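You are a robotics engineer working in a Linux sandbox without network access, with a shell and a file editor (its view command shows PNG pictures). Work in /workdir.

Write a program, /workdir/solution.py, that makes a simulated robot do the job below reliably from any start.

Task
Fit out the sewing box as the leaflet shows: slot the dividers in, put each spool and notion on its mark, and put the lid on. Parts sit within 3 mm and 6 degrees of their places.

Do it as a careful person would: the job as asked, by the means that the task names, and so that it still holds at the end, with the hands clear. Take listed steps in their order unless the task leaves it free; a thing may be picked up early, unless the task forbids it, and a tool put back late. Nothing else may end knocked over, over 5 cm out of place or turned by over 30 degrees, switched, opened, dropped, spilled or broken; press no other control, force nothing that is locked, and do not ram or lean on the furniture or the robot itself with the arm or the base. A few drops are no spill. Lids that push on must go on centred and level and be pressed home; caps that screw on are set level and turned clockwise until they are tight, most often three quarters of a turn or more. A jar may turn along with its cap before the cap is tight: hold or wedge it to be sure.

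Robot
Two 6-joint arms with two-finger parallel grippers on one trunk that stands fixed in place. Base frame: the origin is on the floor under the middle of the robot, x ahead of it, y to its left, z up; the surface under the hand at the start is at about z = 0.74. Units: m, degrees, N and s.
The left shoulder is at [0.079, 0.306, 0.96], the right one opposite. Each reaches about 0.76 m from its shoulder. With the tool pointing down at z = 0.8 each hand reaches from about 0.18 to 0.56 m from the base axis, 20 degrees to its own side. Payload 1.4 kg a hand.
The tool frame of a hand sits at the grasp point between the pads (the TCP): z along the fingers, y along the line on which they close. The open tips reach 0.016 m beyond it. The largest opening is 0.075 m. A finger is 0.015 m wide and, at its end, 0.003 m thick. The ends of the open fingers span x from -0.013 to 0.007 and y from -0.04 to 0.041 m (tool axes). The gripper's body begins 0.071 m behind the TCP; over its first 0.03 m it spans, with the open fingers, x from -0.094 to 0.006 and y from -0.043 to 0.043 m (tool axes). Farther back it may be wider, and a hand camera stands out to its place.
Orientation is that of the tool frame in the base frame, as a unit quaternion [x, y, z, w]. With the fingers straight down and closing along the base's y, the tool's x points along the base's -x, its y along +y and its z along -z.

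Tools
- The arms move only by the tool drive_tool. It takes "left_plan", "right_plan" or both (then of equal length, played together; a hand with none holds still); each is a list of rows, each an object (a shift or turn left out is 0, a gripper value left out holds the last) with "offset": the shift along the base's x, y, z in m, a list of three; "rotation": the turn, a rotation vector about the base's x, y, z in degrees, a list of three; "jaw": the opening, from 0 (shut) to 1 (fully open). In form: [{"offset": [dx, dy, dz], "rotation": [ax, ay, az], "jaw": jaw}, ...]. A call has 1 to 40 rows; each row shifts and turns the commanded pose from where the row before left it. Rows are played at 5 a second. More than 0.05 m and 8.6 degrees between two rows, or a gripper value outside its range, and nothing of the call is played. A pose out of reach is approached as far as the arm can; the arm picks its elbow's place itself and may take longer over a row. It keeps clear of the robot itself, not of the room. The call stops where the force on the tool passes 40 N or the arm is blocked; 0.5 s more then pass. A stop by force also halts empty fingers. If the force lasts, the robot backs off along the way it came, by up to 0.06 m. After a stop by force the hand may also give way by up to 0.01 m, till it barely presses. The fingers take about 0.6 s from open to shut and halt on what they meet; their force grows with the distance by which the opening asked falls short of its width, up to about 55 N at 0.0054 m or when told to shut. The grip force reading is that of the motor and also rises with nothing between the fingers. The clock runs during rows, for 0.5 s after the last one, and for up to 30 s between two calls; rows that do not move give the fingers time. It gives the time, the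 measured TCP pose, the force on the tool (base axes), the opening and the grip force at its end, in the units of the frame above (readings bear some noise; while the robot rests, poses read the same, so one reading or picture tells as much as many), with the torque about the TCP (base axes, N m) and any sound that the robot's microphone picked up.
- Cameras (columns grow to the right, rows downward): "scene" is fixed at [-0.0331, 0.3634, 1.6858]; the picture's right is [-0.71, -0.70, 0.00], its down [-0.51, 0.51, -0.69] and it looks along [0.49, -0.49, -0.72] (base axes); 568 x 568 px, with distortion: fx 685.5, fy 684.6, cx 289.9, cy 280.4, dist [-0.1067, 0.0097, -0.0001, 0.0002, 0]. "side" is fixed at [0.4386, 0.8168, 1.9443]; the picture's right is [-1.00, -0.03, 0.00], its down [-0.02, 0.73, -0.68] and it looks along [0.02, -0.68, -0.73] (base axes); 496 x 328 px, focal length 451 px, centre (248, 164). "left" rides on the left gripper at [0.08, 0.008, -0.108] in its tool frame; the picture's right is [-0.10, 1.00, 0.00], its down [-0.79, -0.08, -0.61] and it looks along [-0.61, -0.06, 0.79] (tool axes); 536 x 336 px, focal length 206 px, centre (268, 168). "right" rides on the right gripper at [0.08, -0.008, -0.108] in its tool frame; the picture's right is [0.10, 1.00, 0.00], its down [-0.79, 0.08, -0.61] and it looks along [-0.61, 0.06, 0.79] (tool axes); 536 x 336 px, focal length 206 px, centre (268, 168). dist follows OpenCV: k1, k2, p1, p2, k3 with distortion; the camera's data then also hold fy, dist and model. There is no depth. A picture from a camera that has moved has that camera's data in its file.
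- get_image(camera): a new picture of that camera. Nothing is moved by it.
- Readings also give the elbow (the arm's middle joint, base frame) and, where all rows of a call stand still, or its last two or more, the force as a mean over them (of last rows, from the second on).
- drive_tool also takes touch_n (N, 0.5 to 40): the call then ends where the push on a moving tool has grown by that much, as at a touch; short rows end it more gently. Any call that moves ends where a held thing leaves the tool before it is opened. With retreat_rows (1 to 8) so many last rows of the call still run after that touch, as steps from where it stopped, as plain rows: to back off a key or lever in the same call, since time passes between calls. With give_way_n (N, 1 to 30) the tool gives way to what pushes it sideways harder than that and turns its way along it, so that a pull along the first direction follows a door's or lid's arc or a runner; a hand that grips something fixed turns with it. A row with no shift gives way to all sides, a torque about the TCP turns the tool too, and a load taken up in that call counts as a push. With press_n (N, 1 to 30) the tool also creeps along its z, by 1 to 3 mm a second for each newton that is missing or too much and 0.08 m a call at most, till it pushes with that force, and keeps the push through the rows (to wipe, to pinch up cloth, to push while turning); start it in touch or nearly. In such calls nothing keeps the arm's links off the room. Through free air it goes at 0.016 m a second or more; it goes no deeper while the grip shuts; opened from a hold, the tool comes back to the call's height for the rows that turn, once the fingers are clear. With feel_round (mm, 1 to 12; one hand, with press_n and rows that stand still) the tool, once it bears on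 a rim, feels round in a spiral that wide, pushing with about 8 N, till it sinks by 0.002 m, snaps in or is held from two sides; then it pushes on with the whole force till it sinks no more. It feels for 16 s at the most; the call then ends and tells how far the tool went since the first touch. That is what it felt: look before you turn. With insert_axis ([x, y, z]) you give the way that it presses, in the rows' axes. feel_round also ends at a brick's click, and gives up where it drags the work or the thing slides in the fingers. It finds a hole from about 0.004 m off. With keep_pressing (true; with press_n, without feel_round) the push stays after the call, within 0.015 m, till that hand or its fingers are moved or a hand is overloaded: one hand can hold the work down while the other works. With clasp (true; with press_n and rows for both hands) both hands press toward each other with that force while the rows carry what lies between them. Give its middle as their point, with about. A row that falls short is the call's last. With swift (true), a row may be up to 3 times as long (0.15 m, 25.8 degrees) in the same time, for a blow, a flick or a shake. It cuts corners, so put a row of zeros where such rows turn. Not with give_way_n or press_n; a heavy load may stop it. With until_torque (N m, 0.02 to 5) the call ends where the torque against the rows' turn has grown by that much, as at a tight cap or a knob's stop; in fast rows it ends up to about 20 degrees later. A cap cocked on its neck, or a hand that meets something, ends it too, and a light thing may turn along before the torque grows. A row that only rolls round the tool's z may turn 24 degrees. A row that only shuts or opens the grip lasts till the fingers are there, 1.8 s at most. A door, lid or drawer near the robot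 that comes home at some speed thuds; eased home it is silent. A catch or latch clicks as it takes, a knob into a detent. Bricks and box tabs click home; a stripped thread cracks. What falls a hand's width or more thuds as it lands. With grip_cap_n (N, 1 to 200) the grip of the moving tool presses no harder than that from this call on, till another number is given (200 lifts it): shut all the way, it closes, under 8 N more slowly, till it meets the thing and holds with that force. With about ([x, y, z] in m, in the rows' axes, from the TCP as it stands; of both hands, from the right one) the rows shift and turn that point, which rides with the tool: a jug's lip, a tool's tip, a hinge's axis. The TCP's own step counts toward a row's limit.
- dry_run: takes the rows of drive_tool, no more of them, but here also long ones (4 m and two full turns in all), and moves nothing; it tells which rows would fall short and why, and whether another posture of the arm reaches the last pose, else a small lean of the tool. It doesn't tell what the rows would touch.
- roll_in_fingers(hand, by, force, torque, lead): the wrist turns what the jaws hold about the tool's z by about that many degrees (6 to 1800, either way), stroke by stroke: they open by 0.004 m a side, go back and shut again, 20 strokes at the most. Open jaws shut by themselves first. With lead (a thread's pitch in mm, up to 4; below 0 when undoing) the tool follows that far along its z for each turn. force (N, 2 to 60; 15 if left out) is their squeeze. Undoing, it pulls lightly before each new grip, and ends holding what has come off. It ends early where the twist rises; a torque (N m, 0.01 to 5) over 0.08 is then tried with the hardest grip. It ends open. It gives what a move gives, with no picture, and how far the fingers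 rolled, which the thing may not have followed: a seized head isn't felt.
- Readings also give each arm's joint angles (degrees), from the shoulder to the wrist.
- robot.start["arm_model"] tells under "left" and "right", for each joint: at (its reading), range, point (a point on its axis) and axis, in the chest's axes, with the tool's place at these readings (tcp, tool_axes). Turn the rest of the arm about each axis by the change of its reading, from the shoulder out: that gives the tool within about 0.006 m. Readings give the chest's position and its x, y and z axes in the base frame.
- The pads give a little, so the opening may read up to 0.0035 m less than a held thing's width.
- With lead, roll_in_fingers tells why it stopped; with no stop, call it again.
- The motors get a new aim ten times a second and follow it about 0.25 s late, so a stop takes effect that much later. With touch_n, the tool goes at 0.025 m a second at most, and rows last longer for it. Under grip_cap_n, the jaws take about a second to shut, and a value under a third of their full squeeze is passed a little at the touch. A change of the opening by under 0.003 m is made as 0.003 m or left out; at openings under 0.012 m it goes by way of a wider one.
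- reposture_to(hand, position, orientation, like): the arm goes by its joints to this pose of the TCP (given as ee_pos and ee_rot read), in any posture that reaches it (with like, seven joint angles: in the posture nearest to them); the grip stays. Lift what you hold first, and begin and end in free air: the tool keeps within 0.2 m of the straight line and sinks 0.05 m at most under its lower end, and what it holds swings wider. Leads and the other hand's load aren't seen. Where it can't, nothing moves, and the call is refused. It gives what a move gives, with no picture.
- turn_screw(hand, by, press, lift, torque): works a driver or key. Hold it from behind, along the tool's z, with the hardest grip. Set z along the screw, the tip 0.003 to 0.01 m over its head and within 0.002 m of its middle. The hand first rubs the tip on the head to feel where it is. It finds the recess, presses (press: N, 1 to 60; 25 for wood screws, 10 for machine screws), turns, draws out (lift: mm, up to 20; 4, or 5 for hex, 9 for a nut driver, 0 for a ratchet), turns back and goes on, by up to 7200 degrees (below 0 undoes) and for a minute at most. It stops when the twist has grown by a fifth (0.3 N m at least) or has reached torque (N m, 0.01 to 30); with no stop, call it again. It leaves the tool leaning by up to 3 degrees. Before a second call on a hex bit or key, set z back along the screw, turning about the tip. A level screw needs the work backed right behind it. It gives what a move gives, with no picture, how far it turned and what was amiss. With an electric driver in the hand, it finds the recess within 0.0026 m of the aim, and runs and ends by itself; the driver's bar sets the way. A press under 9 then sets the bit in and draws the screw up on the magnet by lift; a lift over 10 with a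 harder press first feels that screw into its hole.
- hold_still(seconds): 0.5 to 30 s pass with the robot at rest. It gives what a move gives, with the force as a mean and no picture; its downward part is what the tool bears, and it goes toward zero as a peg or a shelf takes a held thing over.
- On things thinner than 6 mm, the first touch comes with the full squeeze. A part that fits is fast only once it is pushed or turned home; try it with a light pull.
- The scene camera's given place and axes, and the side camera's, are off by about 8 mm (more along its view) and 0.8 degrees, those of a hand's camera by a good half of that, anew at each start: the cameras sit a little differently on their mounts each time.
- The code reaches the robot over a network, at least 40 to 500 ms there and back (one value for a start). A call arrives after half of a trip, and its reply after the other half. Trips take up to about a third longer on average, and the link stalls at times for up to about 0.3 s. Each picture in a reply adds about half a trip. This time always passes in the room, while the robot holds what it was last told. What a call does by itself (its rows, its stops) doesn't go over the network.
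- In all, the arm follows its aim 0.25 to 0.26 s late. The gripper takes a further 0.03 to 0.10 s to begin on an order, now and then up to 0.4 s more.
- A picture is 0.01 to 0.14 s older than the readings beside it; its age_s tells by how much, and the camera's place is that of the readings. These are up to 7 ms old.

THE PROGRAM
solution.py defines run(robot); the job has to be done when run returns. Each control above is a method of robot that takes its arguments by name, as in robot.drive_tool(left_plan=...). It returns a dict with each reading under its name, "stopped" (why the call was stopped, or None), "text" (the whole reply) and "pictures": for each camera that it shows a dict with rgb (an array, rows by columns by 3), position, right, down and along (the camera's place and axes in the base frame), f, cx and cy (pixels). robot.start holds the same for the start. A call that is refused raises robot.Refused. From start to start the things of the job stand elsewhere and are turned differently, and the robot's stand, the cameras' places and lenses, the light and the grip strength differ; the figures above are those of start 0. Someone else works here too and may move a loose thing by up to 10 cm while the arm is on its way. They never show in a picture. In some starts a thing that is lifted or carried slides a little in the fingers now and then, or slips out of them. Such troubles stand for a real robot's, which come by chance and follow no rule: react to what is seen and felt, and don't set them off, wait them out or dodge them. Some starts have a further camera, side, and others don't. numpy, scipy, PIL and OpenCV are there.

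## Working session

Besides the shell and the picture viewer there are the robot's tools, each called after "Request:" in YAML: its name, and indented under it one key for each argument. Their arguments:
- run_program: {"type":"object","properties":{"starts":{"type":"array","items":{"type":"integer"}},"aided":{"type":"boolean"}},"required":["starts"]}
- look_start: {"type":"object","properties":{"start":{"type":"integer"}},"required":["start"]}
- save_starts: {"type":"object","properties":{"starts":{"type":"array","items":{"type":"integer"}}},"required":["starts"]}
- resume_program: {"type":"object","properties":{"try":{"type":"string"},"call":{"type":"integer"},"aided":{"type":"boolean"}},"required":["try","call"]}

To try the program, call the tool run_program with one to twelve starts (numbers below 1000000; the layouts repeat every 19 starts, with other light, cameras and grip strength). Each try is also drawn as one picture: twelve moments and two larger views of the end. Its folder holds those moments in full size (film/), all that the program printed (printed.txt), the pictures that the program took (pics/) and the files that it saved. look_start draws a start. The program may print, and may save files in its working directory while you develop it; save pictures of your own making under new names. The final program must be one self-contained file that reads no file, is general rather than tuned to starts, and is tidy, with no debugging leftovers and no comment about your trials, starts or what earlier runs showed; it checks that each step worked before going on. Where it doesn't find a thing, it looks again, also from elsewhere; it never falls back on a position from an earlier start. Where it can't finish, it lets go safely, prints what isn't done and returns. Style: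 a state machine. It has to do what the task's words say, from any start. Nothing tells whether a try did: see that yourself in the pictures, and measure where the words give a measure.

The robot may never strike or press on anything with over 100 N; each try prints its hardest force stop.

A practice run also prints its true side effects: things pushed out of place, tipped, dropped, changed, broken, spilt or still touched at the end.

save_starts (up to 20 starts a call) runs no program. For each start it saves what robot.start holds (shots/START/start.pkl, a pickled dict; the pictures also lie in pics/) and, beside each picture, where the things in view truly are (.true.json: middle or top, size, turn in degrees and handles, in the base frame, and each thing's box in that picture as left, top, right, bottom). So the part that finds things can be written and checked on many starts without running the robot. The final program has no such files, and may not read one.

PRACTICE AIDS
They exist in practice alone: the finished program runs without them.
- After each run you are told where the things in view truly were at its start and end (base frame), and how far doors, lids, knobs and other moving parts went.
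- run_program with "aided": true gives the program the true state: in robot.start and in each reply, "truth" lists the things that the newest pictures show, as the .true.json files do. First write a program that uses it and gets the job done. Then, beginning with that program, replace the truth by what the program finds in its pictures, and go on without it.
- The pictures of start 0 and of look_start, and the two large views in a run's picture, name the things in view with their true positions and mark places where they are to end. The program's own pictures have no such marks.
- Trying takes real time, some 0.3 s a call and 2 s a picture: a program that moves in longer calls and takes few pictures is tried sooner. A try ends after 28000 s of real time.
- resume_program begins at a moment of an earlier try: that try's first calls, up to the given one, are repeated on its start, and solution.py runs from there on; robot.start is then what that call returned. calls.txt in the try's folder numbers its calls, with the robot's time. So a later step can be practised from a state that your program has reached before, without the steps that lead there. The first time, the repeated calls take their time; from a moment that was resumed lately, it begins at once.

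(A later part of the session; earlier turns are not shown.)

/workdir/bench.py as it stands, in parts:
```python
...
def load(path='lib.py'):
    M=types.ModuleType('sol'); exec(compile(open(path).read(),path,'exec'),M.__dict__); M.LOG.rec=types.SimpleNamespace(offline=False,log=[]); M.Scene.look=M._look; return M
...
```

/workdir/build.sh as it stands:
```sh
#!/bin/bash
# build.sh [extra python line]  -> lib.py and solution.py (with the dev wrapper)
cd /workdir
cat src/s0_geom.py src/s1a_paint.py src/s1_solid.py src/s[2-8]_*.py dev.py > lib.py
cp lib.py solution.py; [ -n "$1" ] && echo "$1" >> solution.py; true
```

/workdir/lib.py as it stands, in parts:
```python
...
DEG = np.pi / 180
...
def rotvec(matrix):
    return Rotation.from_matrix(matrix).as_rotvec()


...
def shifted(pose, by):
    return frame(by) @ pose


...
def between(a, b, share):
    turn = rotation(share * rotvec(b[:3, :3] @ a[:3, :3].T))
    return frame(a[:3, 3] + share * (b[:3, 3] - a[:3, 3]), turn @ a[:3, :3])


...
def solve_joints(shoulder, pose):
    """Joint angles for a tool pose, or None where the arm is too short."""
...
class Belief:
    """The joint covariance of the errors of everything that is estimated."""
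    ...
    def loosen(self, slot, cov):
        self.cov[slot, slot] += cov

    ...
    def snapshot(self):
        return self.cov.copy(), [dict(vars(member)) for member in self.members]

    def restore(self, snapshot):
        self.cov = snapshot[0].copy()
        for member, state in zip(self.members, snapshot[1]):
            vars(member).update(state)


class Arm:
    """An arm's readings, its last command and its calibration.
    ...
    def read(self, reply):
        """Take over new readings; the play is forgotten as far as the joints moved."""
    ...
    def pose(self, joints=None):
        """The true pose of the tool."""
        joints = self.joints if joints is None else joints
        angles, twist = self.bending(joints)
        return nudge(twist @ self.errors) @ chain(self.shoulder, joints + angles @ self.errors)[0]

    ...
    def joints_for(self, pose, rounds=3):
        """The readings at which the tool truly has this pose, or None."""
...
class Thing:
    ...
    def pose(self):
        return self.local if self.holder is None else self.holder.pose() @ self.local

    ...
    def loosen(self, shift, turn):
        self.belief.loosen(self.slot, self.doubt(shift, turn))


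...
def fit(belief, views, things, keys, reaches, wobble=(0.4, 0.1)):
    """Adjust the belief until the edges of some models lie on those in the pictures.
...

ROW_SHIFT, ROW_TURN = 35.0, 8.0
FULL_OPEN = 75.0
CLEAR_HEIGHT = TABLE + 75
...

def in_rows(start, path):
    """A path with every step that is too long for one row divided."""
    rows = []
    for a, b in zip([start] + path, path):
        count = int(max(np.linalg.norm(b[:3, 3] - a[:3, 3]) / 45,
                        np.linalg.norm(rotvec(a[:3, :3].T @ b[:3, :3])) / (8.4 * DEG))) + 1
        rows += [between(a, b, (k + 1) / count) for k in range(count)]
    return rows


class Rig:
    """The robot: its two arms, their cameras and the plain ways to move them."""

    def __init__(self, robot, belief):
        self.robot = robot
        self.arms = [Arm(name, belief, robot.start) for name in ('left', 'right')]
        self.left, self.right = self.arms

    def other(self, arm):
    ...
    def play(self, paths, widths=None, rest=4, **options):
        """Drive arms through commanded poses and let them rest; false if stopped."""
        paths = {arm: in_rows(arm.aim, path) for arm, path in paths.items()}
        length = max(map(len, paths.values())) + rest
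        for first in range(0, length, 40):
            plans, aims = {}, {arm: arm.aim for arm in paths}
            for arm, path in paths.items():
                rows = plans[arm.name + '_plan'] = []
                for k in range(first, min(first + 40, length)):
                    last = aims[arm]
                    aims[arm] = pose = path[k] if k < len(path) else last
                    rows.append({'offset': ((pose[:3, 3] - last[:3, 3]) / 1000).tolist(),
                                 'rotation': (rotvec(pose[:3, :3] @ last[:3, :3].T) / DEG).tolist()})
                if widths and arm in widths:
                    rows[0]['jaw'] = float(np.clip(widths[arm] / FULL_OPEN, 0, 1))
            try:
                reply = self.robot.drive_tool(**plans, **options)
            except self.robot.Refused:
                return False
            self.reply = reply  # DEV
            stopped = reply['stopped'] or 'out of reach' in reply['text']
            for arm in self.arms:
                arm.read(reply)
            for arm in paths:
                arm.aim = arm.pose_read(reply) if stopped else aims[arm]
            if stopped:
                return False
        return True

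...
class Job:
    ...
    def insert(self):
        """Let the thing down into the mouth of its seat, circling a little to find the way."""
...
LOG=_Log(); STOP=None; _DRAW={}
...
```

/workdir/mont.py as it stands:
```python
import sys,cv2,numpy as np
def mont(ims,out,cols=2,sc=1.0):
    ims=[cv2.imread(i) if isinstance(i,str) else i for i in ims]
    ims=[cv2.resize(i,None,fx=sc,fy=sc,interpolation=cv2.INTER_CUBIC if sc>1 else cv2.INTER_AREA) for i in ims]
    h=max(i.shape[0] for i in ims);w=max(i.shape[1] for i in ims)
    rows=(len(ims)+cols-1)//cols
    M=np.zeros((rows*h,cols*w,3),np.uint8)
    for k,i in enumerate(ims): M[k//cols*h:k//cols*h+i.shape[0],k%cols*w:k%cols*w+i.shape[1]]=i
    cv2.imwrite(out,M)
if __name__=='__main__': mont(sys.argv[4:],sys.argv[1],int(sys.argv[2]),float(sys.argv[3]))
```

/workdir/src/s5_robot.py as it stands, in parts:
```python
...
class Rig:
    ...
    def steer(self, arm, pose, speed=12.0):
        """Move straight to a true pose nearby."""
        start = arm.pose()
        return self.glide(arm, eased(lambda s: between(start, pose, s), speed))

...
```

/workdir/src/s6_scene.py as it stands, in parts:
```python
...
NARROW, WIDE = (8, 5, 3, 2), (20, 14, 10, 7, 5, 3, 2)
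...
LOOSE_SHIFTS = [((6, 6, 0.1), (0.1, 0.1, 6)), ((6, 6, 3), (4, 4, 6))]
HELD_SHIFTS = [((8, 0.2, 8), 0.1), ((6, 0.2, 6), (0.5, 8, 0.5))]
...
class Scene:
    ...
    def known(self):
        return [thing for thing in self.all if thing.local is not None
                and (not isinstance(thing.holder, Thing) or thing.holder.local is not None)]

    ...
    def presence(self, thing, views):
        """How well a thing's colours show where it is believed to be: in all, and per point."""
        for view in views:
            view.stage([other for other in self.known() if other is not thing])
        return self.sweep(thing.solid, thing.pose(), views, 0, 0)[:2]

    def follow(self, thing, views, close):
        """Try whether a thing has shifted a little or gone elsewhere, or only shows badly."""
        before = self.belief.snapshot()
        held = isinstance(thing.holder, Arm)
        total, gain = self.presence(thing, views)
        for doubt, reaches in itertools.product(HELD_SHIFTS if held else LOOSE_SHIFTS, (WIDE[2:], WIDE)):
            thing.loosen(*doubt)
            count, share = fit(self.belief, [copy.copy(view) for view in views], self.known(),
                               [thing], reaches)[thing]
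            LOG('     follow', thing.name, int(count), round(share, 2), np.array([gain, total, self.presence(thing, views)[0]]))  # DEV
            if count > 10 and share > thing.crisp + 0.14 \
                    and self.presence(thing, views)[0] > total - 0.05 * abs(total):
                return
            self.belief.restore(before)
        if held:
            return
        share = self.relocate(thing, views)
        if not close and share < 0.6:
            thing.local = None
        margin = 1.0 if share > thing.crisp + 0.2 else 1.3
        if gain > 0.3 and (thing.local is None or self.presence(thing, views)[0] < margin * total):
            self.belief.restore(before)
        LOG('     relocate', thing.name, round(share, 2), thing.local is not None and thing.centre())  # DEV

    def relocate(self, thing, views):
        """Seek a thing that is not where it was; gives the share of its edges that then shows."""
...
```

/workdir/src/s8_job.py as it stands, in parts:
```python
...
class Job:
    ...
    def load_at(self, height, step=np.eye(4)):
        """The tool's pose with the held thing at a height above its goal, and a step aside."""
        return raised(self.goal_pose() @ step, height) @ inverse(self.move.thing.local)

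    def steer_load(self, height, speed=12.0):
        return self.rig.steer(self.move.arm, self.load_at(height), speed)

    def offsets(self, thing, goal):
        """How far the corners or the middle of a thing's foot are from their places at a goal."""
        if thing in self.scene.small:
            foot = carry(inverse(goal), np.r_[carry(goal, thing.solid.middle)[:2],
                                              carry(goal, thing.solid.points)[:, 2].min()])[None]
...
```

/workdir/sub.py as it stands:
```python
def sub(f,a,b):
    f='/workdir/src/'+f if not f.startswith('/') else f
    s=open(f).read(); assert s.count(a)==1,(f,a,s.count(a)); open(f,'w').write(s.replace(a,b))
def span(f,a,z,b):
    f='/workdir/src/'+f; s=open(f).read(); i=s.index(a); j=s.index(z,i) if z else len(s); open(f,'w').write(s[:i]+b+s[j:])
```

Request:
resume_program:
  try: "019_start44"
  call: 77
  aided: true

```text
start 44: the program ran to its end; ended at 173 s after 12 calls; force stops 0; side effects: notions base is still touched; picture: runs/020_start44/film.png
truly, at the start (base frame, m): sewing box middle [0.647, -0.21, 0.766], turned 66.0 degrees; long divider middle [0.638, 0.01, 0.766], turned 0.0 degrees; short divider middle [0.638, 0.052, 0.766], turned 0.0 degrees; short divider middle [0.638, 0.094, 0.766], turned 0.0 degrees; teal wooden spool middle [0.409, 0.091, 0.754], turned -94.0 degrees; blue wooden spool middle [0.41, 0.147, 0.754], turned -85.0 degrees; pink wooden spool middle [0.408, 0.02, 0.762], turned 39.0 degrees; yellow wooden spool middle [0.369, -0.097, 0.762], turned -5.0 degrees; brass thimble middle [0.398, -0.333, 0.752], turned 83.0 degrees; needle case middle [0.536, 0.095, 0.771], turned 151.0 degrees; red pincushion middle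 [0.48, -0.103, 0.769], turned -167.0 degrees; rolled measuring tape middle [0.454, -0.418, 0.757], turned 90.0 degrees; safety pin tin middle [0.389, -0.176, 0.761], turned -141.0 degrees; sewing box lid middle [0.636, -0.538, 0.776], turned 163.0 degrees; green project board middle [0.598, -0.178, 0.744], turned -90.0 degrees; caddy middle [0.51, 0.606, 0.771], turned -90.0 degrees
truly, at the end (base frame, m): sewing box middle [0.556, -0.213, 0.801], turned 65.0 degrees; long divider middle [0.638, 0.01, 0.766], turned 0.0 degrees; short divider middle [0.638, 0.052, 0.766], turned 0.0 degrees; short divider middle [0.638, 0.094, 0.766], turned 0.0 degrees; teal wooden spool middle [0.325, 0.179, 0.762], turned -30.0 degrees; blue wooden spool middle [0.41, 0.147, 0.754], turned -85.0 degrees; pink wooden spool middle [0.408, 0.02, 0.762], turned 39.0 degrees; yellow wooden spool middle [0.304, -0.181, 0.762], turned -9.0 degrees; brass thimble middle [0.398, -0.333, 0.752], turned 83.0 degrees; needle case middle [0.536, 0.095, 0.771], turned 151.0 degrees; red pincushion middle [0.458, -0.098, 0.769], turned -175.0 degrees; rolled measuring tape middle [0.454, -0.418, 0.757], turned 90.0 degrees; safety pin tin middle [0.389, -0.176, 0.761], turned -141.0 degrees; sewing box lid middle [0.636, -0.538, 0.776], turned 163.0 degrees; green project board middle [0.598, -0.178, 0.744], turned -90.0 degrees; divider holder middle [0.638, 0.052, 0.754], turned -90.0 degrees
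scene [0.2728 0.5932 1.7095] 0.112 [('sewing box', None, None), ('red pincushion', None, None)]
168.8 [0.491, -0.1878, 0.8071] [-3.3, 0.2, -3.8]
right [ 0.4487 -0.308   0.8568] 0.126 [('sewing box', None, None), ('red pincushion', None, None)]
right [ 0.4487 -0.308   0.8569] 0.116 [('sewing box', None, None), ('red pincushion', None, None)]
right [ 0.449  -0.3079  0.8571] 0.106 [('sewing box', None, None), ('red pincushion', None, None)]
right [ 0.4491 -0.3079  0.8572] 0.129 [('sewing box', None, None), ('red pincushion', None, None)]
right [ 0.4489 -0.308   0.8571] 0.119 [('sewing box', None, None), ('red pincushion', None, None)]
right [ 0.4487 -0.308   0.857 ] 0.109 [('sewing box', None, None), ('red pincushion', None, None)]
scene [0.2728 0.5932 1.7095] 0.132 [('sewing box', None, None), ('red pincushion', None, None)]
173.0 [0.4927, -0.1877, 0.8091] [-2.5, -0.1, -2.7]
right [ 0.4505 -0.3075  0.8588] 0.135 [('sewing box', None, None), ('red pincushion', None, None)]
scene [0.2728 0.5932 1.7095] 0.126 [('sewing box', None, None), ('red pincushion', None, None)]
```

```bash
cd /workdir; ./build.sh; ls runs/020_start44/pics | tr '\n' ' '; cat runs/020_start44/calls.txt | tail -14 | tr '\n' ';'; python - <<'E'
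import glob,cv2
from mont import mont
f=sorted(glob.glob('runs/020_start44/pics/*right.png')); s=sorted(glob.glob('runs/020_start44/pics/*scene.png'))
ims=[cv2.imread(x) for x in (f[-7],f[-6],f[-5],f[-4],f[-2],f[-1])]
for x in s[-3:]:
    im=cv2.imread(x); ims.append(cv2.resize(im[130:298,200:468],(536,336),interpolation=cv2.INTER_CUBIC))
mont(ims,'v/a.png',3)
E
```

```text
096_right.json 096_right.png 097_scene.json 097_scene.png 099_right.json 099_right.png 100_right.json 100_right.png 101_right.json 101_right.png 102_right.json 102_right.png 103_right.json 103_right.png 104_right.json 104_right.png 105_scene.json 105_scene.png 107_right.json 107_right.png 108_scene.json 108_scene.png 76 165.7 s drive_tool;77 165.7 s get_image;78 165.8 s get_image;79 168.8 s drive_tool;80 168.8 s get_image;81 168.9 s get_image;82 169.0 s get_image;83 169.1 s get_image;84 169.2 s get_image;85 169.3 s get_image;86 169.4 s get_image;87 173.0 s hold_still;88 173.0 s get_image;89 173.1 s get_image;
```

View /workdir/v/a.png

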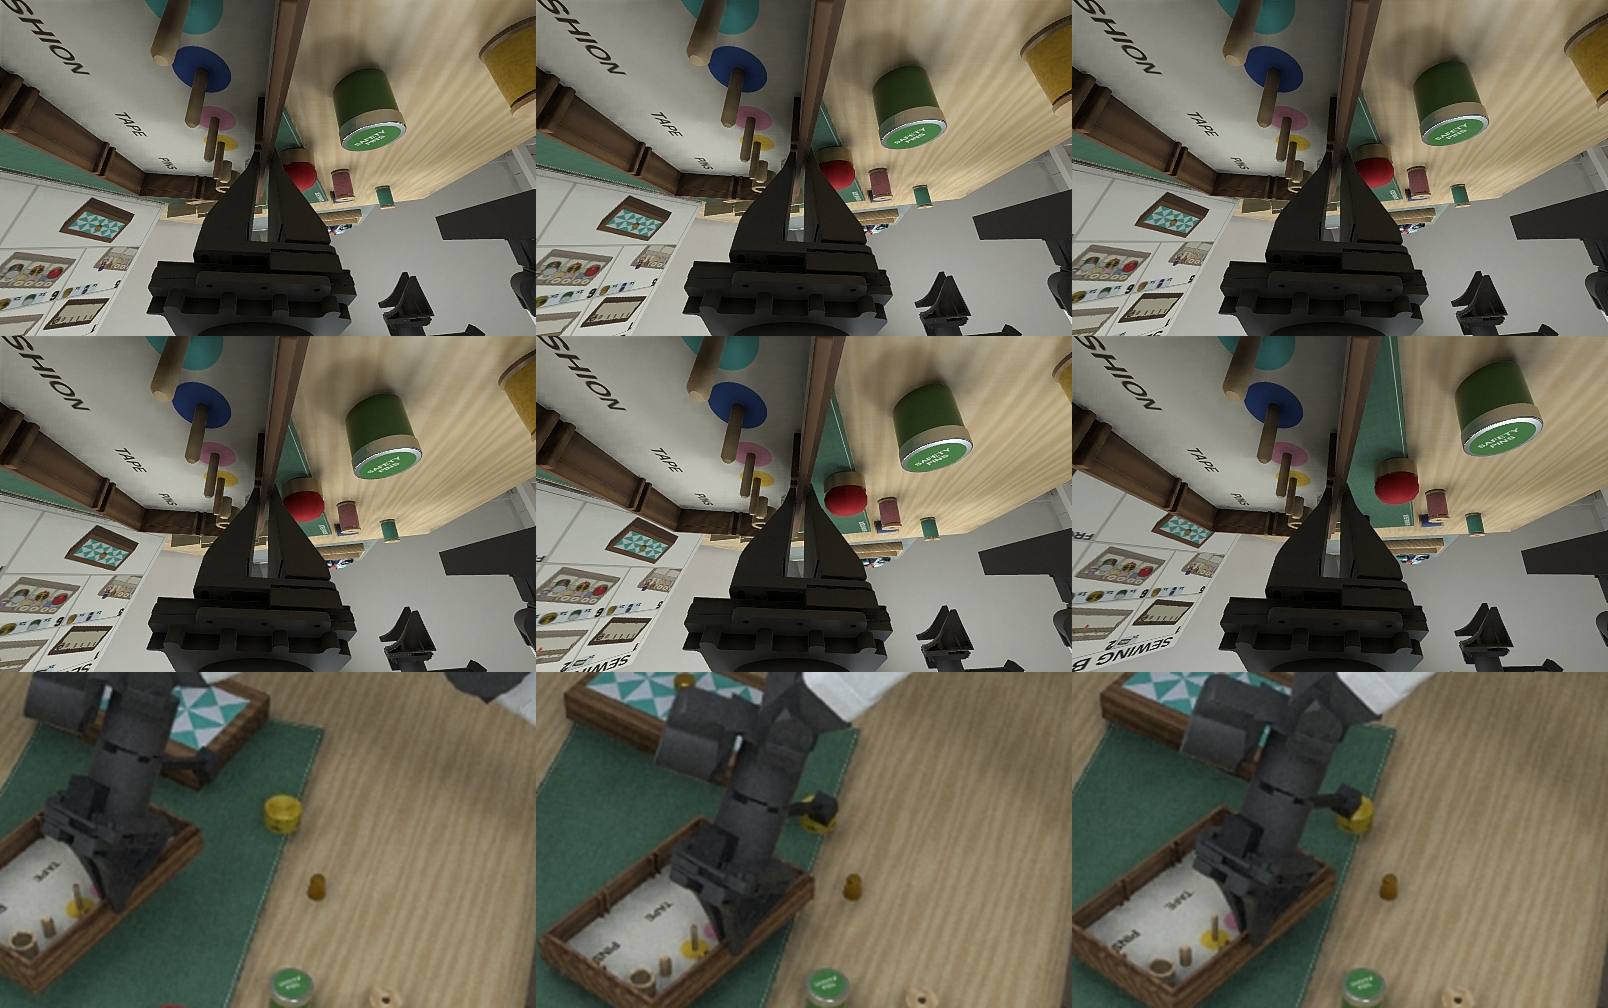

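```bash
cd /workdir; python - <<'E'
import pickle
A=pickle.load(open('/workdir/runs/019_start44/rec.pkl','rb'))
open('solution.py','w').write('''import numpy as np
PLAN=%r
def show(robot,cam):
    r=robot.get_image(camera=cam); p=r['pictures'][cam]
    print(cam[0],np.round(p['position'],4) if cam=='right' else '',[[v for k,v in t.items() if 'mid' in k or 'turn' in k] for t in r['truth'] if t['name'] in('sewing box','red pincushion')])
def run(robot):
    show(robot,'scene')
    r=robot.drive_tool(right_plan=PLAN[:6]); print(r['t'],r['right_ee_pos'],r['right_force'])
    for k in range(16): show(robot,'right' if k%%2 else 'scene')
    r=robot.hold_still(seconds=3); print(r['t'],r['right_ee_pos'],r['right_force'])
    show(robot,'right')
    r=robot.drive_tool(right_plan=PLAN[6:8]); print(r['t'],r['right_ee_pos'],r['right_force'])
    for k in range(4): show(robot,'right')
'''%A[78][1]['right_plan'])
E
```

```text
(no output)
```

Request:
resume_program:
  try: "019_start44"
  call: 77
  aided: true

```text
start 44: the program ran to its end; ended at 174 s after 25 calls; force stops 0; side effects: notions base is still touched; picture: runs/021_start44/film.png
truly, at the start (base frame, m): sewing box middle [0.647, -0.21, 0.766], turned 66.0 degrees; long divider middle [0.638, 0.01, 0.766], turned 0.0 degrees; short divider middle [0.638, 0.052, 0.766], turned 0.0 degrees; short divider middle [0.638, 0.094, 0.766], turned 0.0 degrees; teal wooden spool middle [0.409, 0.091, 0.754], turned -94.0 degrees; blue wooden spool middle [0.41, 0.147, 0.754], turned -85.0 degrees; pink wooden spool middle [0.408, 0.02, 0.762], turned 39.0 degrees; yellow wooden spool middle [0.369, -0.097, 0.762], turned -5.0 degrees; brass thimble middle [0.398, -0.333, 0.752],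 turned 83.0 degrees; needle case middle [0.536, 0.095, 0.771], turned 151.0 degrees; red pincushion middle [0.48, -0.103, 0.769], turned -167.0 degrees; rolled measuring tape middle [0.454, -0.418, 0.757], turned 90.0 degrees; safety pin tin middle [0.389, -0.176, 0.761], turned -141.0 degrees; sewing box lid middle [0.636, -0.538, 0.776], turned 163.0 degrees; green project board middle [0.598, -0.178, 0.744], turned -90.0 degrees; caddy middle [0.51, 0.606, 0.771], turned -90.0 degrees
truly, at the end (base frame, m): sewing box middle [0.557, -0.212, 0.799], turned 65.0 degrees; long divider middle [0.638, 0.01, 0.766], turned 0.0 degrees; short divider middle [0.638, 0.052, 0.766], turned 0.0 degrees; short divider middle [0.638, 0.094, 0.766], turned 0.0 degrees; teal wooden spool middle [0.325, 0.179, 0.762], turned -30.0 degrees; blue wooden spool middle [0.41, 0.147, 0.754], turned -85.0 degrees; pink wooden spool middle [0.408, 0.02, 0.762], turned 39.0 degrees; yellow wooden spool middle [0.304, -0.181, 0.762], turned -9.0 degrees; brass thimble middle [0.398, -0.333, 0.752], turned 83.0 degrees; needle case middle [0.536, 0.095, 0.771], turned 151.0 degrees; red pincushion middle [0.457, -0.097, 0.769], turned -175.0 degrees; rolled measuring tape middle [0.454, -0.418, 0.757], turned 90.0 degrees; safety pin tin middle [0.389, -0.176, 0.761], turned -141.0 degrees; sewing box lid middle [0.636, -0.538, 0.776], turned 163.0 degrees; green project board middle [0.598, -0.178, 0.744], turned -90.0 degrees; divider holder middle [0.638, 0.052, 0.754], turned -90.0 degrees
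s  [[], []]
167.6 [0.5005, -0.1866, 0.8317] [2.0, 0.1, -3.2]
s  [[], []]
r [ 0.4555 -0.306   0.8821] [[], []]
s  [[], []]
r [ 0.4536 -0.3061  0.8819] [[], []]
s  [[], []]
r [ 0.4537 -0.306   0.8824] [[], []]
s  [[], []]
r [ 0.4514 -0.3064  0.8798] [[], []]
s  [[], []]
r [ 0.4484 -0.3065  0.8784] [[], []]
s  [[], []]
r [ 0.4487 -0.3064  0.8788] [[], []]
s  [[], []]
r [ 0.4484 -0.3065  0.8786] [[], []]
s  [[], []]
r [ 0.448  -0.3065  0.8786] [[], []]
172.7 [0.4929, -0.1869, 0.8306] [-2.3, -0.3, -2.7]
r [ 0.4495 -0.3061  0.8801] [[], []]
173.7 [0.4946, -0.1863, 0.808] [0.0, -0.4, -1.8]
r [ 0.4518 -0.3055  0.8583] [[], []]
r [ 0.4518 -0.3055  0.8584] [[], []]
r [ 0.4518 -0.3055  0.8584] [[], []]
r [ 0.4518 -0.3055  0.8584] [[], []]
```

```bash
cd /workdir; python - <<'E'
import glob,json
print(open(glob.glob('shots/*/pics/*true.json')[0]).read()[:500].replace('\n',' ').replace('  ',''))
E
ls runs/021_start44/pics | tr '\n' ' '; python - <<'E'
import glob,cv2
from mont import mont
f=sorted(glob.glob('runs/021_start44/pics/*right.png')); s=sorted(glob.glob('runs/021_start44/pics/*scene.png'))
ims=[cv2.imread(f[k]) for k in (0,1,4,8)]
for k in (0,1,4,8):
    im=cv2.imread(s[k]); ims.append(cv2.resize(im[170:338,170:438],(536,336),interpolation=cv2.INTER_CUBIC))
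mont(ims,'v/a.png',4)
E
```

```text
{"time_s": 0.0, "things": [{"name": "sewing box", "centre": [0.638, -0.228, 0.766], "size": [0.226, 0.146, 0.036], "yaw": -90.0, "tilt": 0, "foot_top_z": [0.748, 0.784], "box": [132, 157, 211, 233]}, {"name": "long divider", "centre": [0.638, -0.04, 0.766], "size": [0.209, 0.004, 0.028], "yaw": 0.0, "tilt": 0, "foot_top_z": [0.752, 0.78], "box": [149, 221, 235, 258]}, {"name": "short divider", "centre": [0.638, 0.002, 0.766], "size": [0.129, 0.004, 0.028], "yaw": 0.0, "tilt": 0, "foot_top_z": [0
097_right.json 097_right.png 098_scene.json 098_scene.png 100_scene.json 100_scene.png 101_right.json 101_right.png 102_scene.json 102_scene.png 103_right.json 103_right.png 104_scene.json 104_scene.png 105_right.json 105_right.png 106_scene.json 106_scene.png 107_right.json 107_right.png 108_scene.json 108_scene.png 109_right.json 109_right.png 110_scene.json 110_scene.png 111_right.json 111_right.png 112_scene.json 112_scene.png 113_right.json 113_right.png 114_scene.json 114_scene.png 115_right.json 115_right.png 117_right.json 117_right.png 119_right.json 119_right.png 120_right.json 120_right.png 121_right.json 121_right.png 122_right.json 122_right.png 
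```

View /workdir/v/a.png

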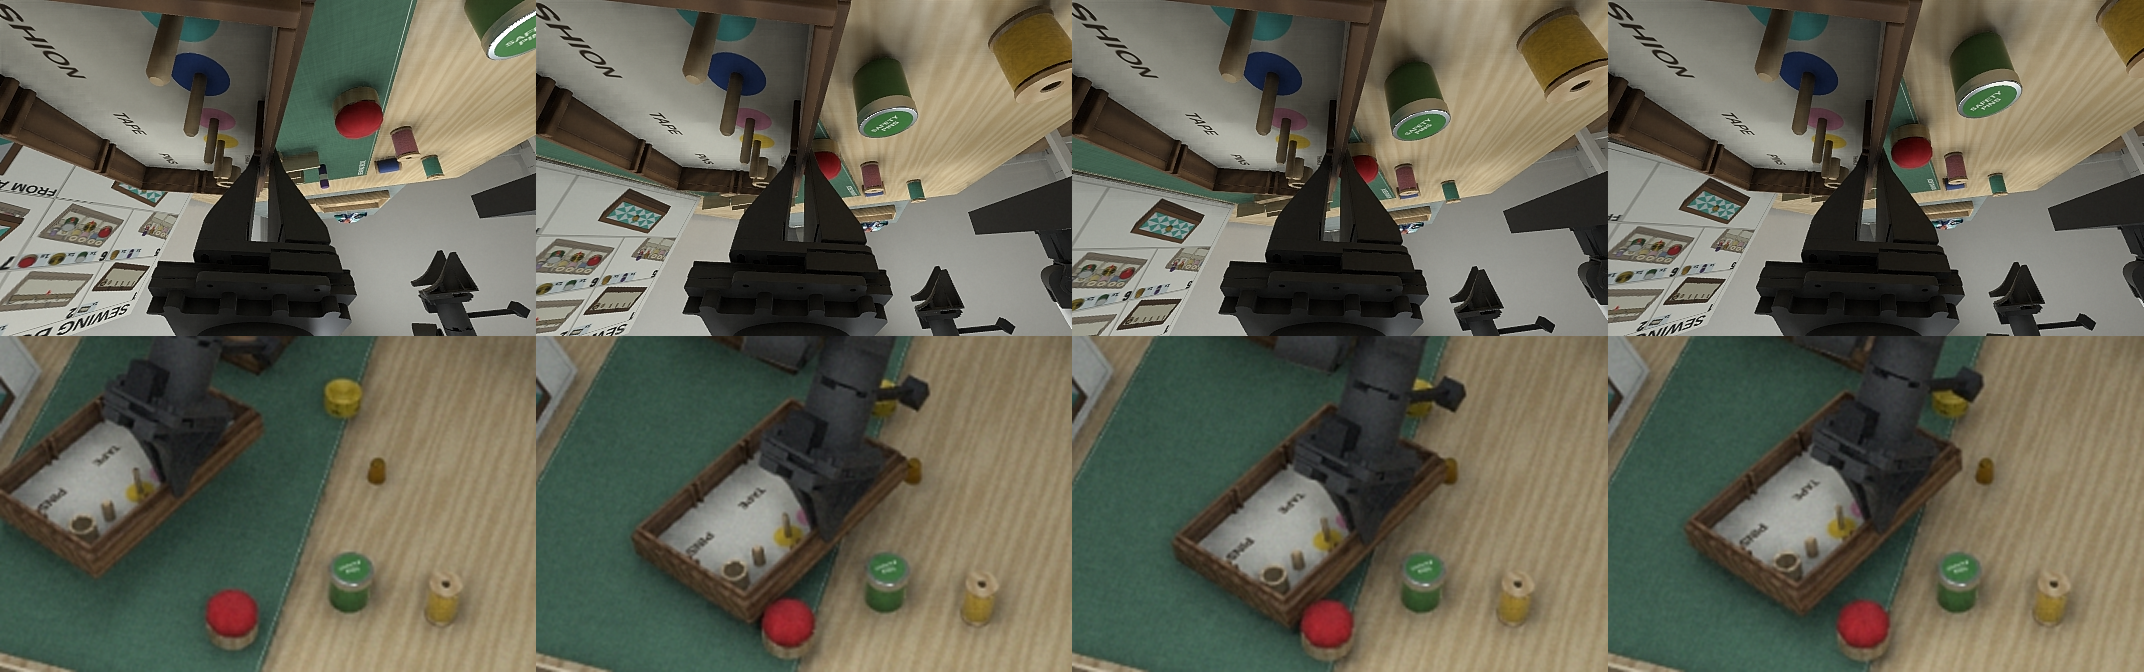

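```bash
cd /workdir; python - <<'E'
import pickle
A=pickle.load(open('/workdir/runs/019_start44/rec.pkl','rb'))
open('solution.py','w').write('''import numpy as np
np.set_printoptions(precision=0,suppress=True,linewidth=200)
PLAN=%r
def box(robot):
    r=robot.get_image(camera='right')
    return 1000*np.array([t['centre'] for t in r['truth'] if t['name']=='sewing box'][0])-1000*r['pictures']['right']['position']
def move(robot,name,d,n):
    s=np.diff((1-np.cos(np.linspace(0,np.pi,n+1)))/2)
    r=robot.drive_tool(right_plan=[{'offset':(np.array(d)*k/1000).tolist()} for k in s]); a=box(robot)
    robot.hold_still(seconds=0.5); b=box(robot)
    r2=robot.hold_still(seconds=3); c=box(robot)
    print(name,n,'true-read excess now',a-c,'after 1s',b-c,'final',c,'read moves',1000*(np.array(r['right_ee_pos'])-r2['right_ee_pos']),np.array(r2['right_joint angles'])[[1,3,4]],r2['right_force'],r['stopped'])
def run(robot):
    robot.drive_tool(right_plan=PLAN[:1]); robot.hold_still(seconds=3); print(box(robot))
    move(robot,'up',(-10,0,25),10)
    move(robot,'in',(-55,0,0),5)
    move(robot,'in2',(-70,0,0),5)
    move(robot,'out2',(70,0,0),5)
    move(robot,'out',(55,0,0),5)
    move(robot,'in',(-55,0,0),12)
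    move(robot,'out',(55,0,0),12)
    move(robot,'in',(-55,0,0),25)
    move(robot,'side',(0,-70,0),5)
'''%A[78][1]['right_plan'])
E
```

```text
(no output)
```

Request:
resume_program:
  try: "019_start44"
  call: 77
  aided: true

```text
start 44: the program ran to its end; ended at 236 s after 57 calls; force stops 0; side effects: notions base is still touched; picture: runs/022_start44/film.png
truly, at the start (base frame, m): sewing box middle [0.647, -0.21, 0.766], turned 66.0 degrees; long divider middle [0.638, 0.01, 0.766], turned 0.0 degrees; short divider middle [0.638, 0.052, 0.766], turned 0.0 degrees; short divider middle [0.638, 0.094, 0.766], turned 0.0 degrees; teal wooden spool middle [0.409, 0.091, 0.754], turned -94.0 degrees; blue wooden spool middle [0.41, 0.147, 0.754], turned -85.0 degrees; pink wooden spool middle [0.408, 0.02, 0.762], turned 39.0 degrees; yellow wooden spool middle [0.369, -0.097, 0.762], turned -5.0 degrees; brass thimble middle [0.398, -0.333, 0.752], turned 83.0 degrees; needle case middle [0.536, 0.095, 0.771], turned 151.0 degrees; red pincushion middle [0.48, -0.103, 0.769], turned -167.0 degrees; rolled measuring tape middle [0.454, -0.418, 0.757], turned 90.0 degrees; safety pin tin middle [0.389, -0.176, 0.761], turned -141.0 degrees; sewing box lid middle [0.636, -0.538, 0.776], turned 163.0 degrees; green project board middle [0.598, -0.178, 0.744], turned -90.0 degrees; caddy middle [0.51, 0.606, 0.771], turned -90.0 degrees
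truly, at the end (base frame, m): sewing box middle [0.546, -0.286, 0.854], turned 65.0 degrees; long divider middle [0.638, 0.01, 0.766], turned 0.0 degrees; short divider middle [0.638, 0.052, 0.766], turned 0.0 degrees; short divider middle [0.638, 0.094, 0.766], turned 0.0 degrees; teal wooden spool middle [0.325, 0.179, 0.762], turned -30.0 degrees; blue wooden spool middle [0.41, 0.147, 0.754], turned -85.0 degrees; pink wooden spool middle [0.408, 0.02, 0.762], turned 39.0 degrees; yellow wooden spool middle [0.304, -0.181, 0.762], turned -9.0 degrees; brass thimble middle [0.398, -0.333, 0.752], turned 83.0 degrees; needle case middle [0.536, 0.095, 0.771], turned 151.0 degrees; red pincushion middle [0.48, -0.103, 0.769], turned -167.0 degrees; rolled measuring tape middle [0.454, -0.418, 0.757], turned 90.0 degrees; safety pin tin middle [0.389, -0.176, 0.761], turned -141.0 degrees; sewing box lid middle [0.636, -0.538, 0.776], turned 163.0 degrees; green project board middle [0.598, -0.178, 0.744], turned -90.0 degrees; divider holder middle [0.638, 0.052, 0.754], turned -90.0 degrees
[ 83.  91. -80.]
up 10 true-read excess now [ 0. -0.  0.] after 1s [0. 0. 0.] final [ 90.  92. -79.] read moves [-0.  0. -0.] [62. 38. 77.] [-0.1, 0.3, -4.4] None
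in 5 true-read excess now [-35.  -5. -30.] after 1s [-0. -0. -0.] final [ 97.  93. -77.] read moves [8. 1. 0.] [43. 72. 62.] [-2.2, 0.3, -3.6] None
in2 5 true-read excess now [-0.  0.  0.] after 1s [-0.  0.  0.] final [ 99.  93. -75.] read moves [0. 0. 0.] [27. 96. 52.] [0.9, 0.6, -3.3] None
out2 5 true-read excess now [0. 0. 0.] after 1s [ 0. -0. -0.] final [ 97.  95. -76.] read moves [-0.  0. -0.] [42. 72. 62.] [-1.1, -0.5, -3.6] None
out 5 true-read excess now [31.  4. 35.] after 1s [12.  2. 13.] final [ 86.  93. -83.] read moves [-2. -0. 10.] [64. 35. 78.] [3.8, 0.4, -3.6] None
in 12 true-read excess now [-4. -0. -4.] after 1s [ 0. -1.  0.] final [ 96.  93. -80.] read moves [-2.  0. -2.] [43. 72. 62.] [-1.7, -0.8, -4.1] None
out 12 true-read excess now [18.  2. 20.] after 1s [-0. -0. -0.] final [ 88.  94. -82.] read moves [0. 0. 2.] [62. 36. 78.] [3.5, 0.9, -2.8] None
in 25 true-read excess now [ 0. -1.  0.] after 1s [ 0. -1.  0.] final [ 97.  93. -79.] read moves [ 0. -0.  0.] [43. 71. 62.] [0.9, -0.2, -3.1] None
side 5 true-read excess now [0. 0. 0.] after 1s [ 0. -0.  0.] final [ 97.  91. -79.] read moves [-0. -0. -0.] [44. 69. 68.] [-1.3, 1.1, -3.6] None
```

```bash
cd /workdir; sed -n '/^# -.* kinematics/,$p' src/s0_geom.py; cat > /tmp/e3.py <<'E'
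import sys; sys.path.insert(0,'/workdir')
from sub import sub, span
span('s5_robot.py','def in_rows(start, path):','class Rig:','''def in_rows(arm, path):
    """A path with every step that is too long for one row divided.

    Near full stretch the arm strays from its readings unless the elbow turns slowly.
    """
    poses, rows = [arm.aim] + path, []
    bends = [solve_joints(arm.shoulder, pose) for pose in poses]
    for (a, b), ends in zip(itertools.pairwise(poses), itertools.pairwise(bends)):
        count = max(np.linalg.norm(b[:3, 3] - a[:3, 3]) / 45,
                    np.linalg.norm(rotvec(a[:3, :3].T @ b[:3, :3])) / (8.4 * DEG))
        if all(joints is not None for joints in ends):
            first, last = (max(joints[2] / DEG, 20) for joints in ends)
            count = max(count, ELBOW_ROWS * abs(first ** -1.5 - last ** -1.5))
        rows += [between(a, b, (k + 1) / (int(count) + 1)) for k in range(int(count) + 1)]
    return rows


''')
sub('s5_robot.py',"in_rows(arm.aim, path)","in_rows(arm, path)")
sub('s5_robot.py',"ROW_SHIFT, ROW_TURN = 35.0, 8.0\n","ROW_SHIFT, ROW_TURN, ELBOW_ROWS = 35.0, 8.0, 8000\n")
E
python /tmp/e3.py; ./build.sh; python - <<'E'
import pickle
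A=pickle.load(open('/workdir/runs/019_start44/rec.pkl','rb'))
lib=open('/workdir/lib.py').read().split('# ---- development wrapper')[0]
open('solution.py','w').write(lib+'''
np.set_printoptions(precision=0,suppress=True,linewidth=200)
PLAN=%r
def box(robot):
    r=robot.get_image(camera='right')
    return 1000*np.array([t['centre'] for t in r['truth'] if t['name']=='sewing box'][0])-1000*r['pictures']['right']['position']
def run(robot):
    global ELBOW_ROWS
    r=robot.drive_tool(right_plan=PLAN[:1]); r=robot.drive_tool(right_plan=[{'offset':[-.001,0,.0025]}]*10); r=robot.hold_still(seconds=3)
    rig=Rig.__new__(Rig); rig.robot=robot; r['pictures']=robot.get_image(camera='right')['pictures']; a=Arm('right',Belief(),r); rig.arms=[a]
    for rows,ds in ((8000,(-14,-41,55,10,-10)),(4000,(-14,-41,55,10,-10)),(2000,(-14,-41,55))):
      ELBOW_ROWS=rows
      for d in ds:
        s=a.aim; path=[shifted(s,(d*k/4,0,0)) for k in (1,2,3,4)]; n=len(in_rows(a,path)); rig.play({a:path},rest=0); x=box(robot); r=robot.hold_still(seconds=3); c=box(robot); a.read(r)
        print(rows,d,n,'excess',x-c,'elbow',r['right_joint angles'][3],round(a.joints[2]/DEG))
'''%A[78][1]['right_plan'])
E
```

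```text
# -------------------------------------------------------------- kinematics

DOWN = np.diag([-1.0, 1.0, -1.0])
UPPER_ARM = 264.0
FOREARM = np.array([245.0, 0.0, 60.0])
WRIST = 74.0
WRIST_TO_TCP = np.array([44.0, 0.0, 166.3])
JOINT_LOW = np.array([-100, -60, 33, -86, -82, -114]) * DEG
JOINT_HIGH = np.array([100, 100, 165, 86, 82, 114]) * DEG


def tool_pose(place, heading, tilt=0.0, roll=0.0):
    """Fingers down, turned to a heading; a positive tilt points them outward."""
    return frame(place, about(2, heading) @ about(1, -tilt) @ about(0, roll) @ DOWN)


def chain(shoulder, q):
    """The tool's pose, and a point on and the axis of each of the six joints."""
    swing = about(2, q[0])
    upper = swing @ about(1, q[1])
    fore = swing @ about(1, q[1] + q[2] - np.pi / 2)
    hand = swing @ about(1, q[1] + q[2] + q[3] - np.pi)
    rolled = hand @ about(0, -q[4])
    turn = rolled @ about(2, -q[5]) @ DOWN
    root = shoulder + 20 * swing[:, 0]
    elbow = root + UPPER_ARM * upper[:, 2]
    knuckle = elbow + fore @ FOREARM
    wrist = knuckle - WRIST * hand[:, 2]
    points = np.array([shoulder, root, elbow, knuckle, wrist, wrist])
    axes = np.array([UP, swing[:, 1], swing[:, 1], swing[:, 1], -hand[:, 0], -rolled[:, 2]])
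    return frame(wrist + turn @ WRIST_TO_TCP, turn), points, axes


def solve_joints(shoulder, pose):
    """Joint angles for a tool pose, or None where the arm is too short."""
    wrist = pose[:3, 3] - pose[:3, :3] @ WRIST_TO_TCP - shoulder
    swing = np.arctan2(wrist[1], wrist[0])
    m = about(2, -swing) @ pose[:3, :3] @ DOWN
    pitch = np.arctan2(m[0, 2], m[2, 2])
    out = np.hypot(wrist[0], wrist[1]) - 20 + WRIST * np.sin(pitch)
    up = wrist[2] + WRIST * np.cos(pitch)
    fore = np.linalg.norm(FOREARM)
    cosine = (out * out + up * up - UPPER_ARM ** 2 - fore ** 2) / (2 * UPPER_ARM * fore)
    if abs(cosine) > 1:
        return None
    bend = np.arccos(cosine)
    lift = np.arctan2(out, up) - np.arctan2(fore * np.sin(bend), UPPER_ARM + fore * cosine)
    elbow = bend + np.arctan2(FOREARM[2], FOREARM[0])
    return np.array([swing, lift, elbow, pitch - lift - elbow + np.pi,
                     np.arcsin(np.clip(m[1, 2], -1, 1)), -np.arctan2(m[1, 0], m[1, 1])])
```

Request:
resume_program:
  try: "019_start44"
  call: 77
  aided: true

```text
start 44: the program ran to its end; ended at 268 s after 56 calls; force stops 0; side effects: notions base is still touched; picture: runs/023_start44/film.png
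truly, at the start (base frame, m): sewing box middle [0.647, -0.21, 0.766], turned 66.0 degrees; long divider middle [0.638, 0.01, 0.766], turned 0.0 degrees; short divider middle [0.638, 0.052, 0.766], turned 0.0 degrees; short divider middle [0.638, 0.094, 0.766], turned 0.0 degrees; teal wooden spool middle [0.409, 0.091, 0.754], turned -94.0 degrees; blue wooden spool middle [0.41, 0.147, 0.754], turned -85.0 degrees; pink wooden spool middle [0.408, 0.02, 0.762], turned 39.0 degrees; yellow wooden spool middle [0.369, -0.097, 0.762], turned -5.0 degrees; brass thimble middle [0.398, -0.333, 0.752], turned 83.0 degrees; needle case middle [0.536, 0.095, 0.771], turned 151.0 degrees; red pincushion middle [0.48, -0.103, 0.769], turned -167.0 degrees; rolled measuring tape middle [0.454, -0.418, 0.757], turned 90.0 degrees; safety pin tin middle [0.389, -0.176, 0.761], turned -141.0 degrees; sewing box lid middle [0.636, -0.538, 0.776], turned 163.0 degrees; green project board middle [0.598, -0.178, 0.744], turned -90.0 degrees; caddy middle [0.51, 0.606, 0.771], turned -90.0 degrees
truly, at the end (base frame, m): sewing box middle [0.588, -0.216, 0.849], turned 65.0 degrees; long divider middle [0.638, 0.01, 0.766], turned 0.0 degrees; short divider middle [0.638, 0.052, 0.766], turned 0.0 degrees; short divider middle [0.638, 0.094, 0.766], turned 0.0 degrees; teal wooden spool middle [0.325, 0.179, 0.762], turned -30.0 degrees; blue wooden spool middle [0.41, 0.147, 0.754], turned -85.0 degrees; pink wooden spool middle [0.408, 0.02, 0.762], turned 39.0 degrees; yellow wooden spool middle [0.304, -0.181, 0.762], turned -9.0 degrees; brass thimble middle [0.398, -0.333, 0.752], turned 83.0 degrees; needle case middle [0.536, 0.095, 0.771], turned 151.0 degrees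; red pincushion middle [0.48, -0.103, 0.769], turned -167.0 degrees; rolled measuring tape middle [0.454, -0.418, 0.757], turned 90.0 degrees; safety pin tin middle [0.389, -0.176, 0.761], turned -141.0 degrees; sewing box lid middle [0.636, -0.538, 0.776], turned 163.0 degrees; green project board middle [0.598, -0.178, 0.744], turned -90.0 degrees; divider holder middle [0.638, 0.052, 0.754], turned -90.0 degrees
8000 -14 12 excess [0. 0. 0.] elbow 49.3 49
8000 -41 11 excess [-0.  0. -0.] elbow 71.8 72
8000 55 21 excess [-0. -0.  1.] elbow 36.8 37
8000 10 35 excess [ 0.  0. -1.] elbow 19.3 20
8000 -10 35 excess [-0.  0. -0.] elbow 38.4 38
4000 -14 7 excess [-0.  0. -0.] elbow 49.5 50
4000 -41 6 excess [-0. -0. -0.] elbow 72.0 72
4000 55 12 excess [4. 1. 4.] elbow 36.3 36
4000 10 18 excess [21.  3. 22.] elbow 21.4 21
4000 -10 18 excess [-55.  -7. -54.] elbow 40.6 41
2000 -14 4 excess [-3.  0. -3.] elbow 52.1 52
2000 -41 4 excess [ 0. -0. -0.] elbow 72.7 73
2000 55 7 excess [13.  2. 16.] elbow 39.0 39
```

```bash
cd /workdir; cat > /tmp/e4.py <<'E'
import sys; sys.path.insert(0,'/workdir')
from sub import sub, span
sub('s5_robot.py',"35.0, 8.0, 8000","35.0, 8.0, 10000")
span('s6_scene.py','        for doubt, reaches in itertools.product(HELD_SHIFTS','        share = self.relocate(thing, views)','''        least, best = thing.crisp + 0.14, None
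        for doubt, reaches in itertools.product(HELD_SHIFTS if held else LOOSE_SHIFTS, (WIDE[2:], WIDE)):
            if least < 0.92:
                thing.loosen(*doubt)
                count, share = fit(self.belief, [copy.copy(view) for view in views], self.known(),
                                   [thing], reaches)[thing]
                LOG('     follow', thing.name, int(count), round(share, 2), np.array([gain, total, self.presence(thing, views)[0]]))  # DEV
                if count > 10 and share > least and self.presence(thing, views)[0] > total - 0.05 * abs(total):
                    least, best = share + 0.07, self.belief.snapshot()
                self.belief.restore(before)
        if best or held:
            self.belief.restore(best or before)
            return
''')
sub('s8_job.py','''    def steer_load(self, height, speed=12.0):
        return self.rig.steer(self.move.arm, self.load_at(height), speed)
''','''    def steer_load(self, height, speed=12.0):
        arm, tool = self.move.arm, self.load_at(height)
        if not self.move.final and arm.joints_for(tool) is None:
            # The wrist cannot level it, so it has to pivot in the fingers as it lands.
            tool[:3, :3] = arm.pose()[:3, :3]
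        return self.rig.steer(arm, tool, speed)
''')
E
python /tmp/e4.py; ./build.sh; for f in runs/01[5-9]*/log.txt; do grep -B6 "DROPPED" $f | grep -v "look\|miss\|width" | cut -c1-75 | tr '\n' '|' | sed 's/^\(..*\)$/\1\n/'; done; sed -n 1,60p src/s1_solid.py | grep -n "def \|class " ; grep -n "^def " src/s0_geom.py src/s1_solid.py src/s1a_paint.py; sed -n 1,30p src/s1a_paint.py
```

```text
[25 t=73] GRASP pin tin|   !! stopped in row 5 (right hand): the held thing left the tool; the comm|[29 t=83] DROPPED pin tin|--|[834 t=1547] GRASP pin tin|   !! stopped in row 7 (left hand): the held thing left the tool; the comma|[839 t=1559] DROPPED pin tin|
[47 t=119] GRASP needle case|   !! stopped in row 8 (right hand): the held thing left the tool; the comm|[50 t=127] DROPPED needle case|
[464 t=839] CARRY pin tin|[465 t=847] SET_DOWN pin tin|   !! stopped in row 4 (right hand): the held thing left the tool; the comm|[467 t=850] DROPPED pin tin|
[319 t=620] GRASP blue spool|   !! stopped in row 5 (right hand): the held thing left the tool; the comm|[325 t=631] DROPPED blue spool|
[214 t=471] GRASP pink spool|   !! stopped in row 8 (left hand): the held thing left the tool; the comma|[217 t=479] DROPPED pink spool|
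[69 t=157] GRASP box|   !! stopped in row 8 (right hand): the held thing left the tool; the comm|[72 t=163] DROPPED box|
[46 t=111] GRASP box|   !! stopped in row 8 (right hand): the held thing left the tool; the comm|[49 t=118] DROPPED box|--|[593 t=1188] GRASP pincushion|   !! stopped in row 7 (left hand): the held thing left the tool; the comma|[599 t=1201] DROPPED pincushion|
3:class Solid:
9:    def __init__(self, hulls=(), cones=(), step=4.0):
33:    def _faces_and_edges(corners):
44:    def _line(a, b, step):
49:    def outline(self, eye):
src/s0_geom.py:26:def unit(v):
src/s0_geom.py:30:def about(axis, angle):
src/s0_geom.py:40:def frame(place=(0, 0, 0), turn=None):
src/s0_geom.py:48:def flat(x, y, z, yaw=0.0):
src/s0_geom.py:52:def inverse(pose):
src/s0_geom.py:56:def carry(pose, points):
src/s0_geom.py:60:def rotation(vector):
src/s0_geom.py:64:def rotvec(matrix):
src/s0_geom.py:68:def nudge(step):
src/s0_geom.py:73:def shifted(pose, by):
src/s0_geom.py:77:def raised(pose, height):
src/s0_geom.py:81:def between(a, b, share):
src/s0_geom.py:86:def twists(pose):
src/s0_geom.py:93:def yaw_of(pose):
src/s0_geom.py:97:def lean_of(pose):
src/s0_geom.py:101:def wrap(angle):
src/s0_geom.py:105:def differ(a, b, shift, turn):
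src/s0_geom.py:111:def spread(shift, turn):
src/s0_geom.py:127:def tool_pose(place, heading, tilt=0.0, roll=0.0):
src/s0_geom.py:132:def chain(shoulder, q):
src/s0_geom.py:149:def solve_joints(shoulder, pose):
src/s1_solid.py:106:def gap_between(a, pose_a, b, pose_b, most=25.0):
src/s1_solid.py:118:def block(xs, ys, zs, paint):
src/s1_solid.py:122:def turned(profile, x=0.0, y=0.0):
src/s1a_paint.py:33:def tone(rgb):
src/s1a_paint.py:37:def shade(paint, normal):
src/s1a_paint.py:42:def oddness(tones, expected, paint):
src/s1a_paint.py:47:def likelihood(tones, expected, paint):
# ------------------------------------------------------------------ paints

# A tone is log brightness, log red/green and log blue/green.  Each paint has
# its tone facing up, its tone facing sideways, and the deviations of both.
PALETTE = {
    'table': ((4.95, 0.09, -0.22), (4.40, 0.09, -0.25), (0.28, 0.04, 0.05)),
    'board': ((4.46, -0.33, -0.16), (4.00, -0.30, -0.20), (0.28, 0.05, 0.05)),
    'black': ((4.10, -0.02, -0.02), (3.80, -0.01, -0.04), (0.45, 0.07, 0.08)),
    'walnut': ((4.33, 0.20, -0.27), (3.88, 0.19, -0.32), (0.28, 0.08, 0.08)),
    'liner': ((5.15, -0.01, -0.05), (4.70, 0.00, -0.10), (0.25, 0.04, 0.04)),
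    'beech': ((4.93, 0.10, -0.23), (4.35, 0.08, -0.26), (0.28, 0.06, 0.06)),
    'ledge': ((4.40, 0.08, -0.26), (4.35, 0.08, -0.26), (0.28, 0.06, 0.06)),
    'patch': ((4.81, -0.16, -0.02), (4.40, -0.16, -0.06), (0.35, 0.30, 0.10)),
    'hole': ((3.81, 0.17, -0.35), (3.60, 0.17, -0.35), (0.40, 0.08, 0.12)),
    'teal': ((4.65, -0.58, -0.03), (4.31, -0.46, -0.12), (0.27, 0.10, 0.06)),
    'blue': ((4.30, -0.30, 0.50), (4.03, -0.17, 0.31), (0.25, 0.11, 0.12)),
    'pink': ((4.88, 0.37, 0.15), (4.46, 0.33, 0.06), (0.27, 0.07, 0.07)),
    'yellow': ((4.68, 0.15, -0.92), (4.27, 0.20, -0.86), (0.25, 0.06, 0.15)),
    'purple': ((4.60, 0.22, 0.50), (4.04, 0.21, 0.36), (0.30, 0.10, 0.15)),
    'white': ((5.15, 0.00, -0.04), (4.75, 0.00, -0.13), (0.25, 0.06, 0.07)),
    'brass': ((4.37, 0.20, -0.92), (3.80, 0.03, -1.05), (0.35, 0.18, 0.20)),
    'red': ((4.29, 1.14, 0.08), (3.82, 1.15, 0.00), (0.25, 0.20, 0.10)),
    'green': ((4.51, -0.44, -0.48), (3.94, -0.43, -0.55), (0.28, 0.14, 0.11)),
    'steel': ((4.80, -0.03, -0.02), (4.50, 0.02, -0.18), (0.35, 0.14, 0.08)),
    'tape': ((4.60, 0.13, -1.06), (4.23, 0.13, -1.11), (0.22, 0.06, 0.14)),
}
PAINTS = list(PALETTE)
TONE_UP, TONE_SIDE, TONE_SPREAD = np.array(list(PALETTE.values())).transpose(1, 0, 2)
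LOG_TO_TONE = np.array([[1 / 3, 1, 0], [1 / 3, -1, -1], [1 / 3, 0, 1]])
TONE_TO_LOG = np.linalg.inv(LOG_TO_TONE)
```

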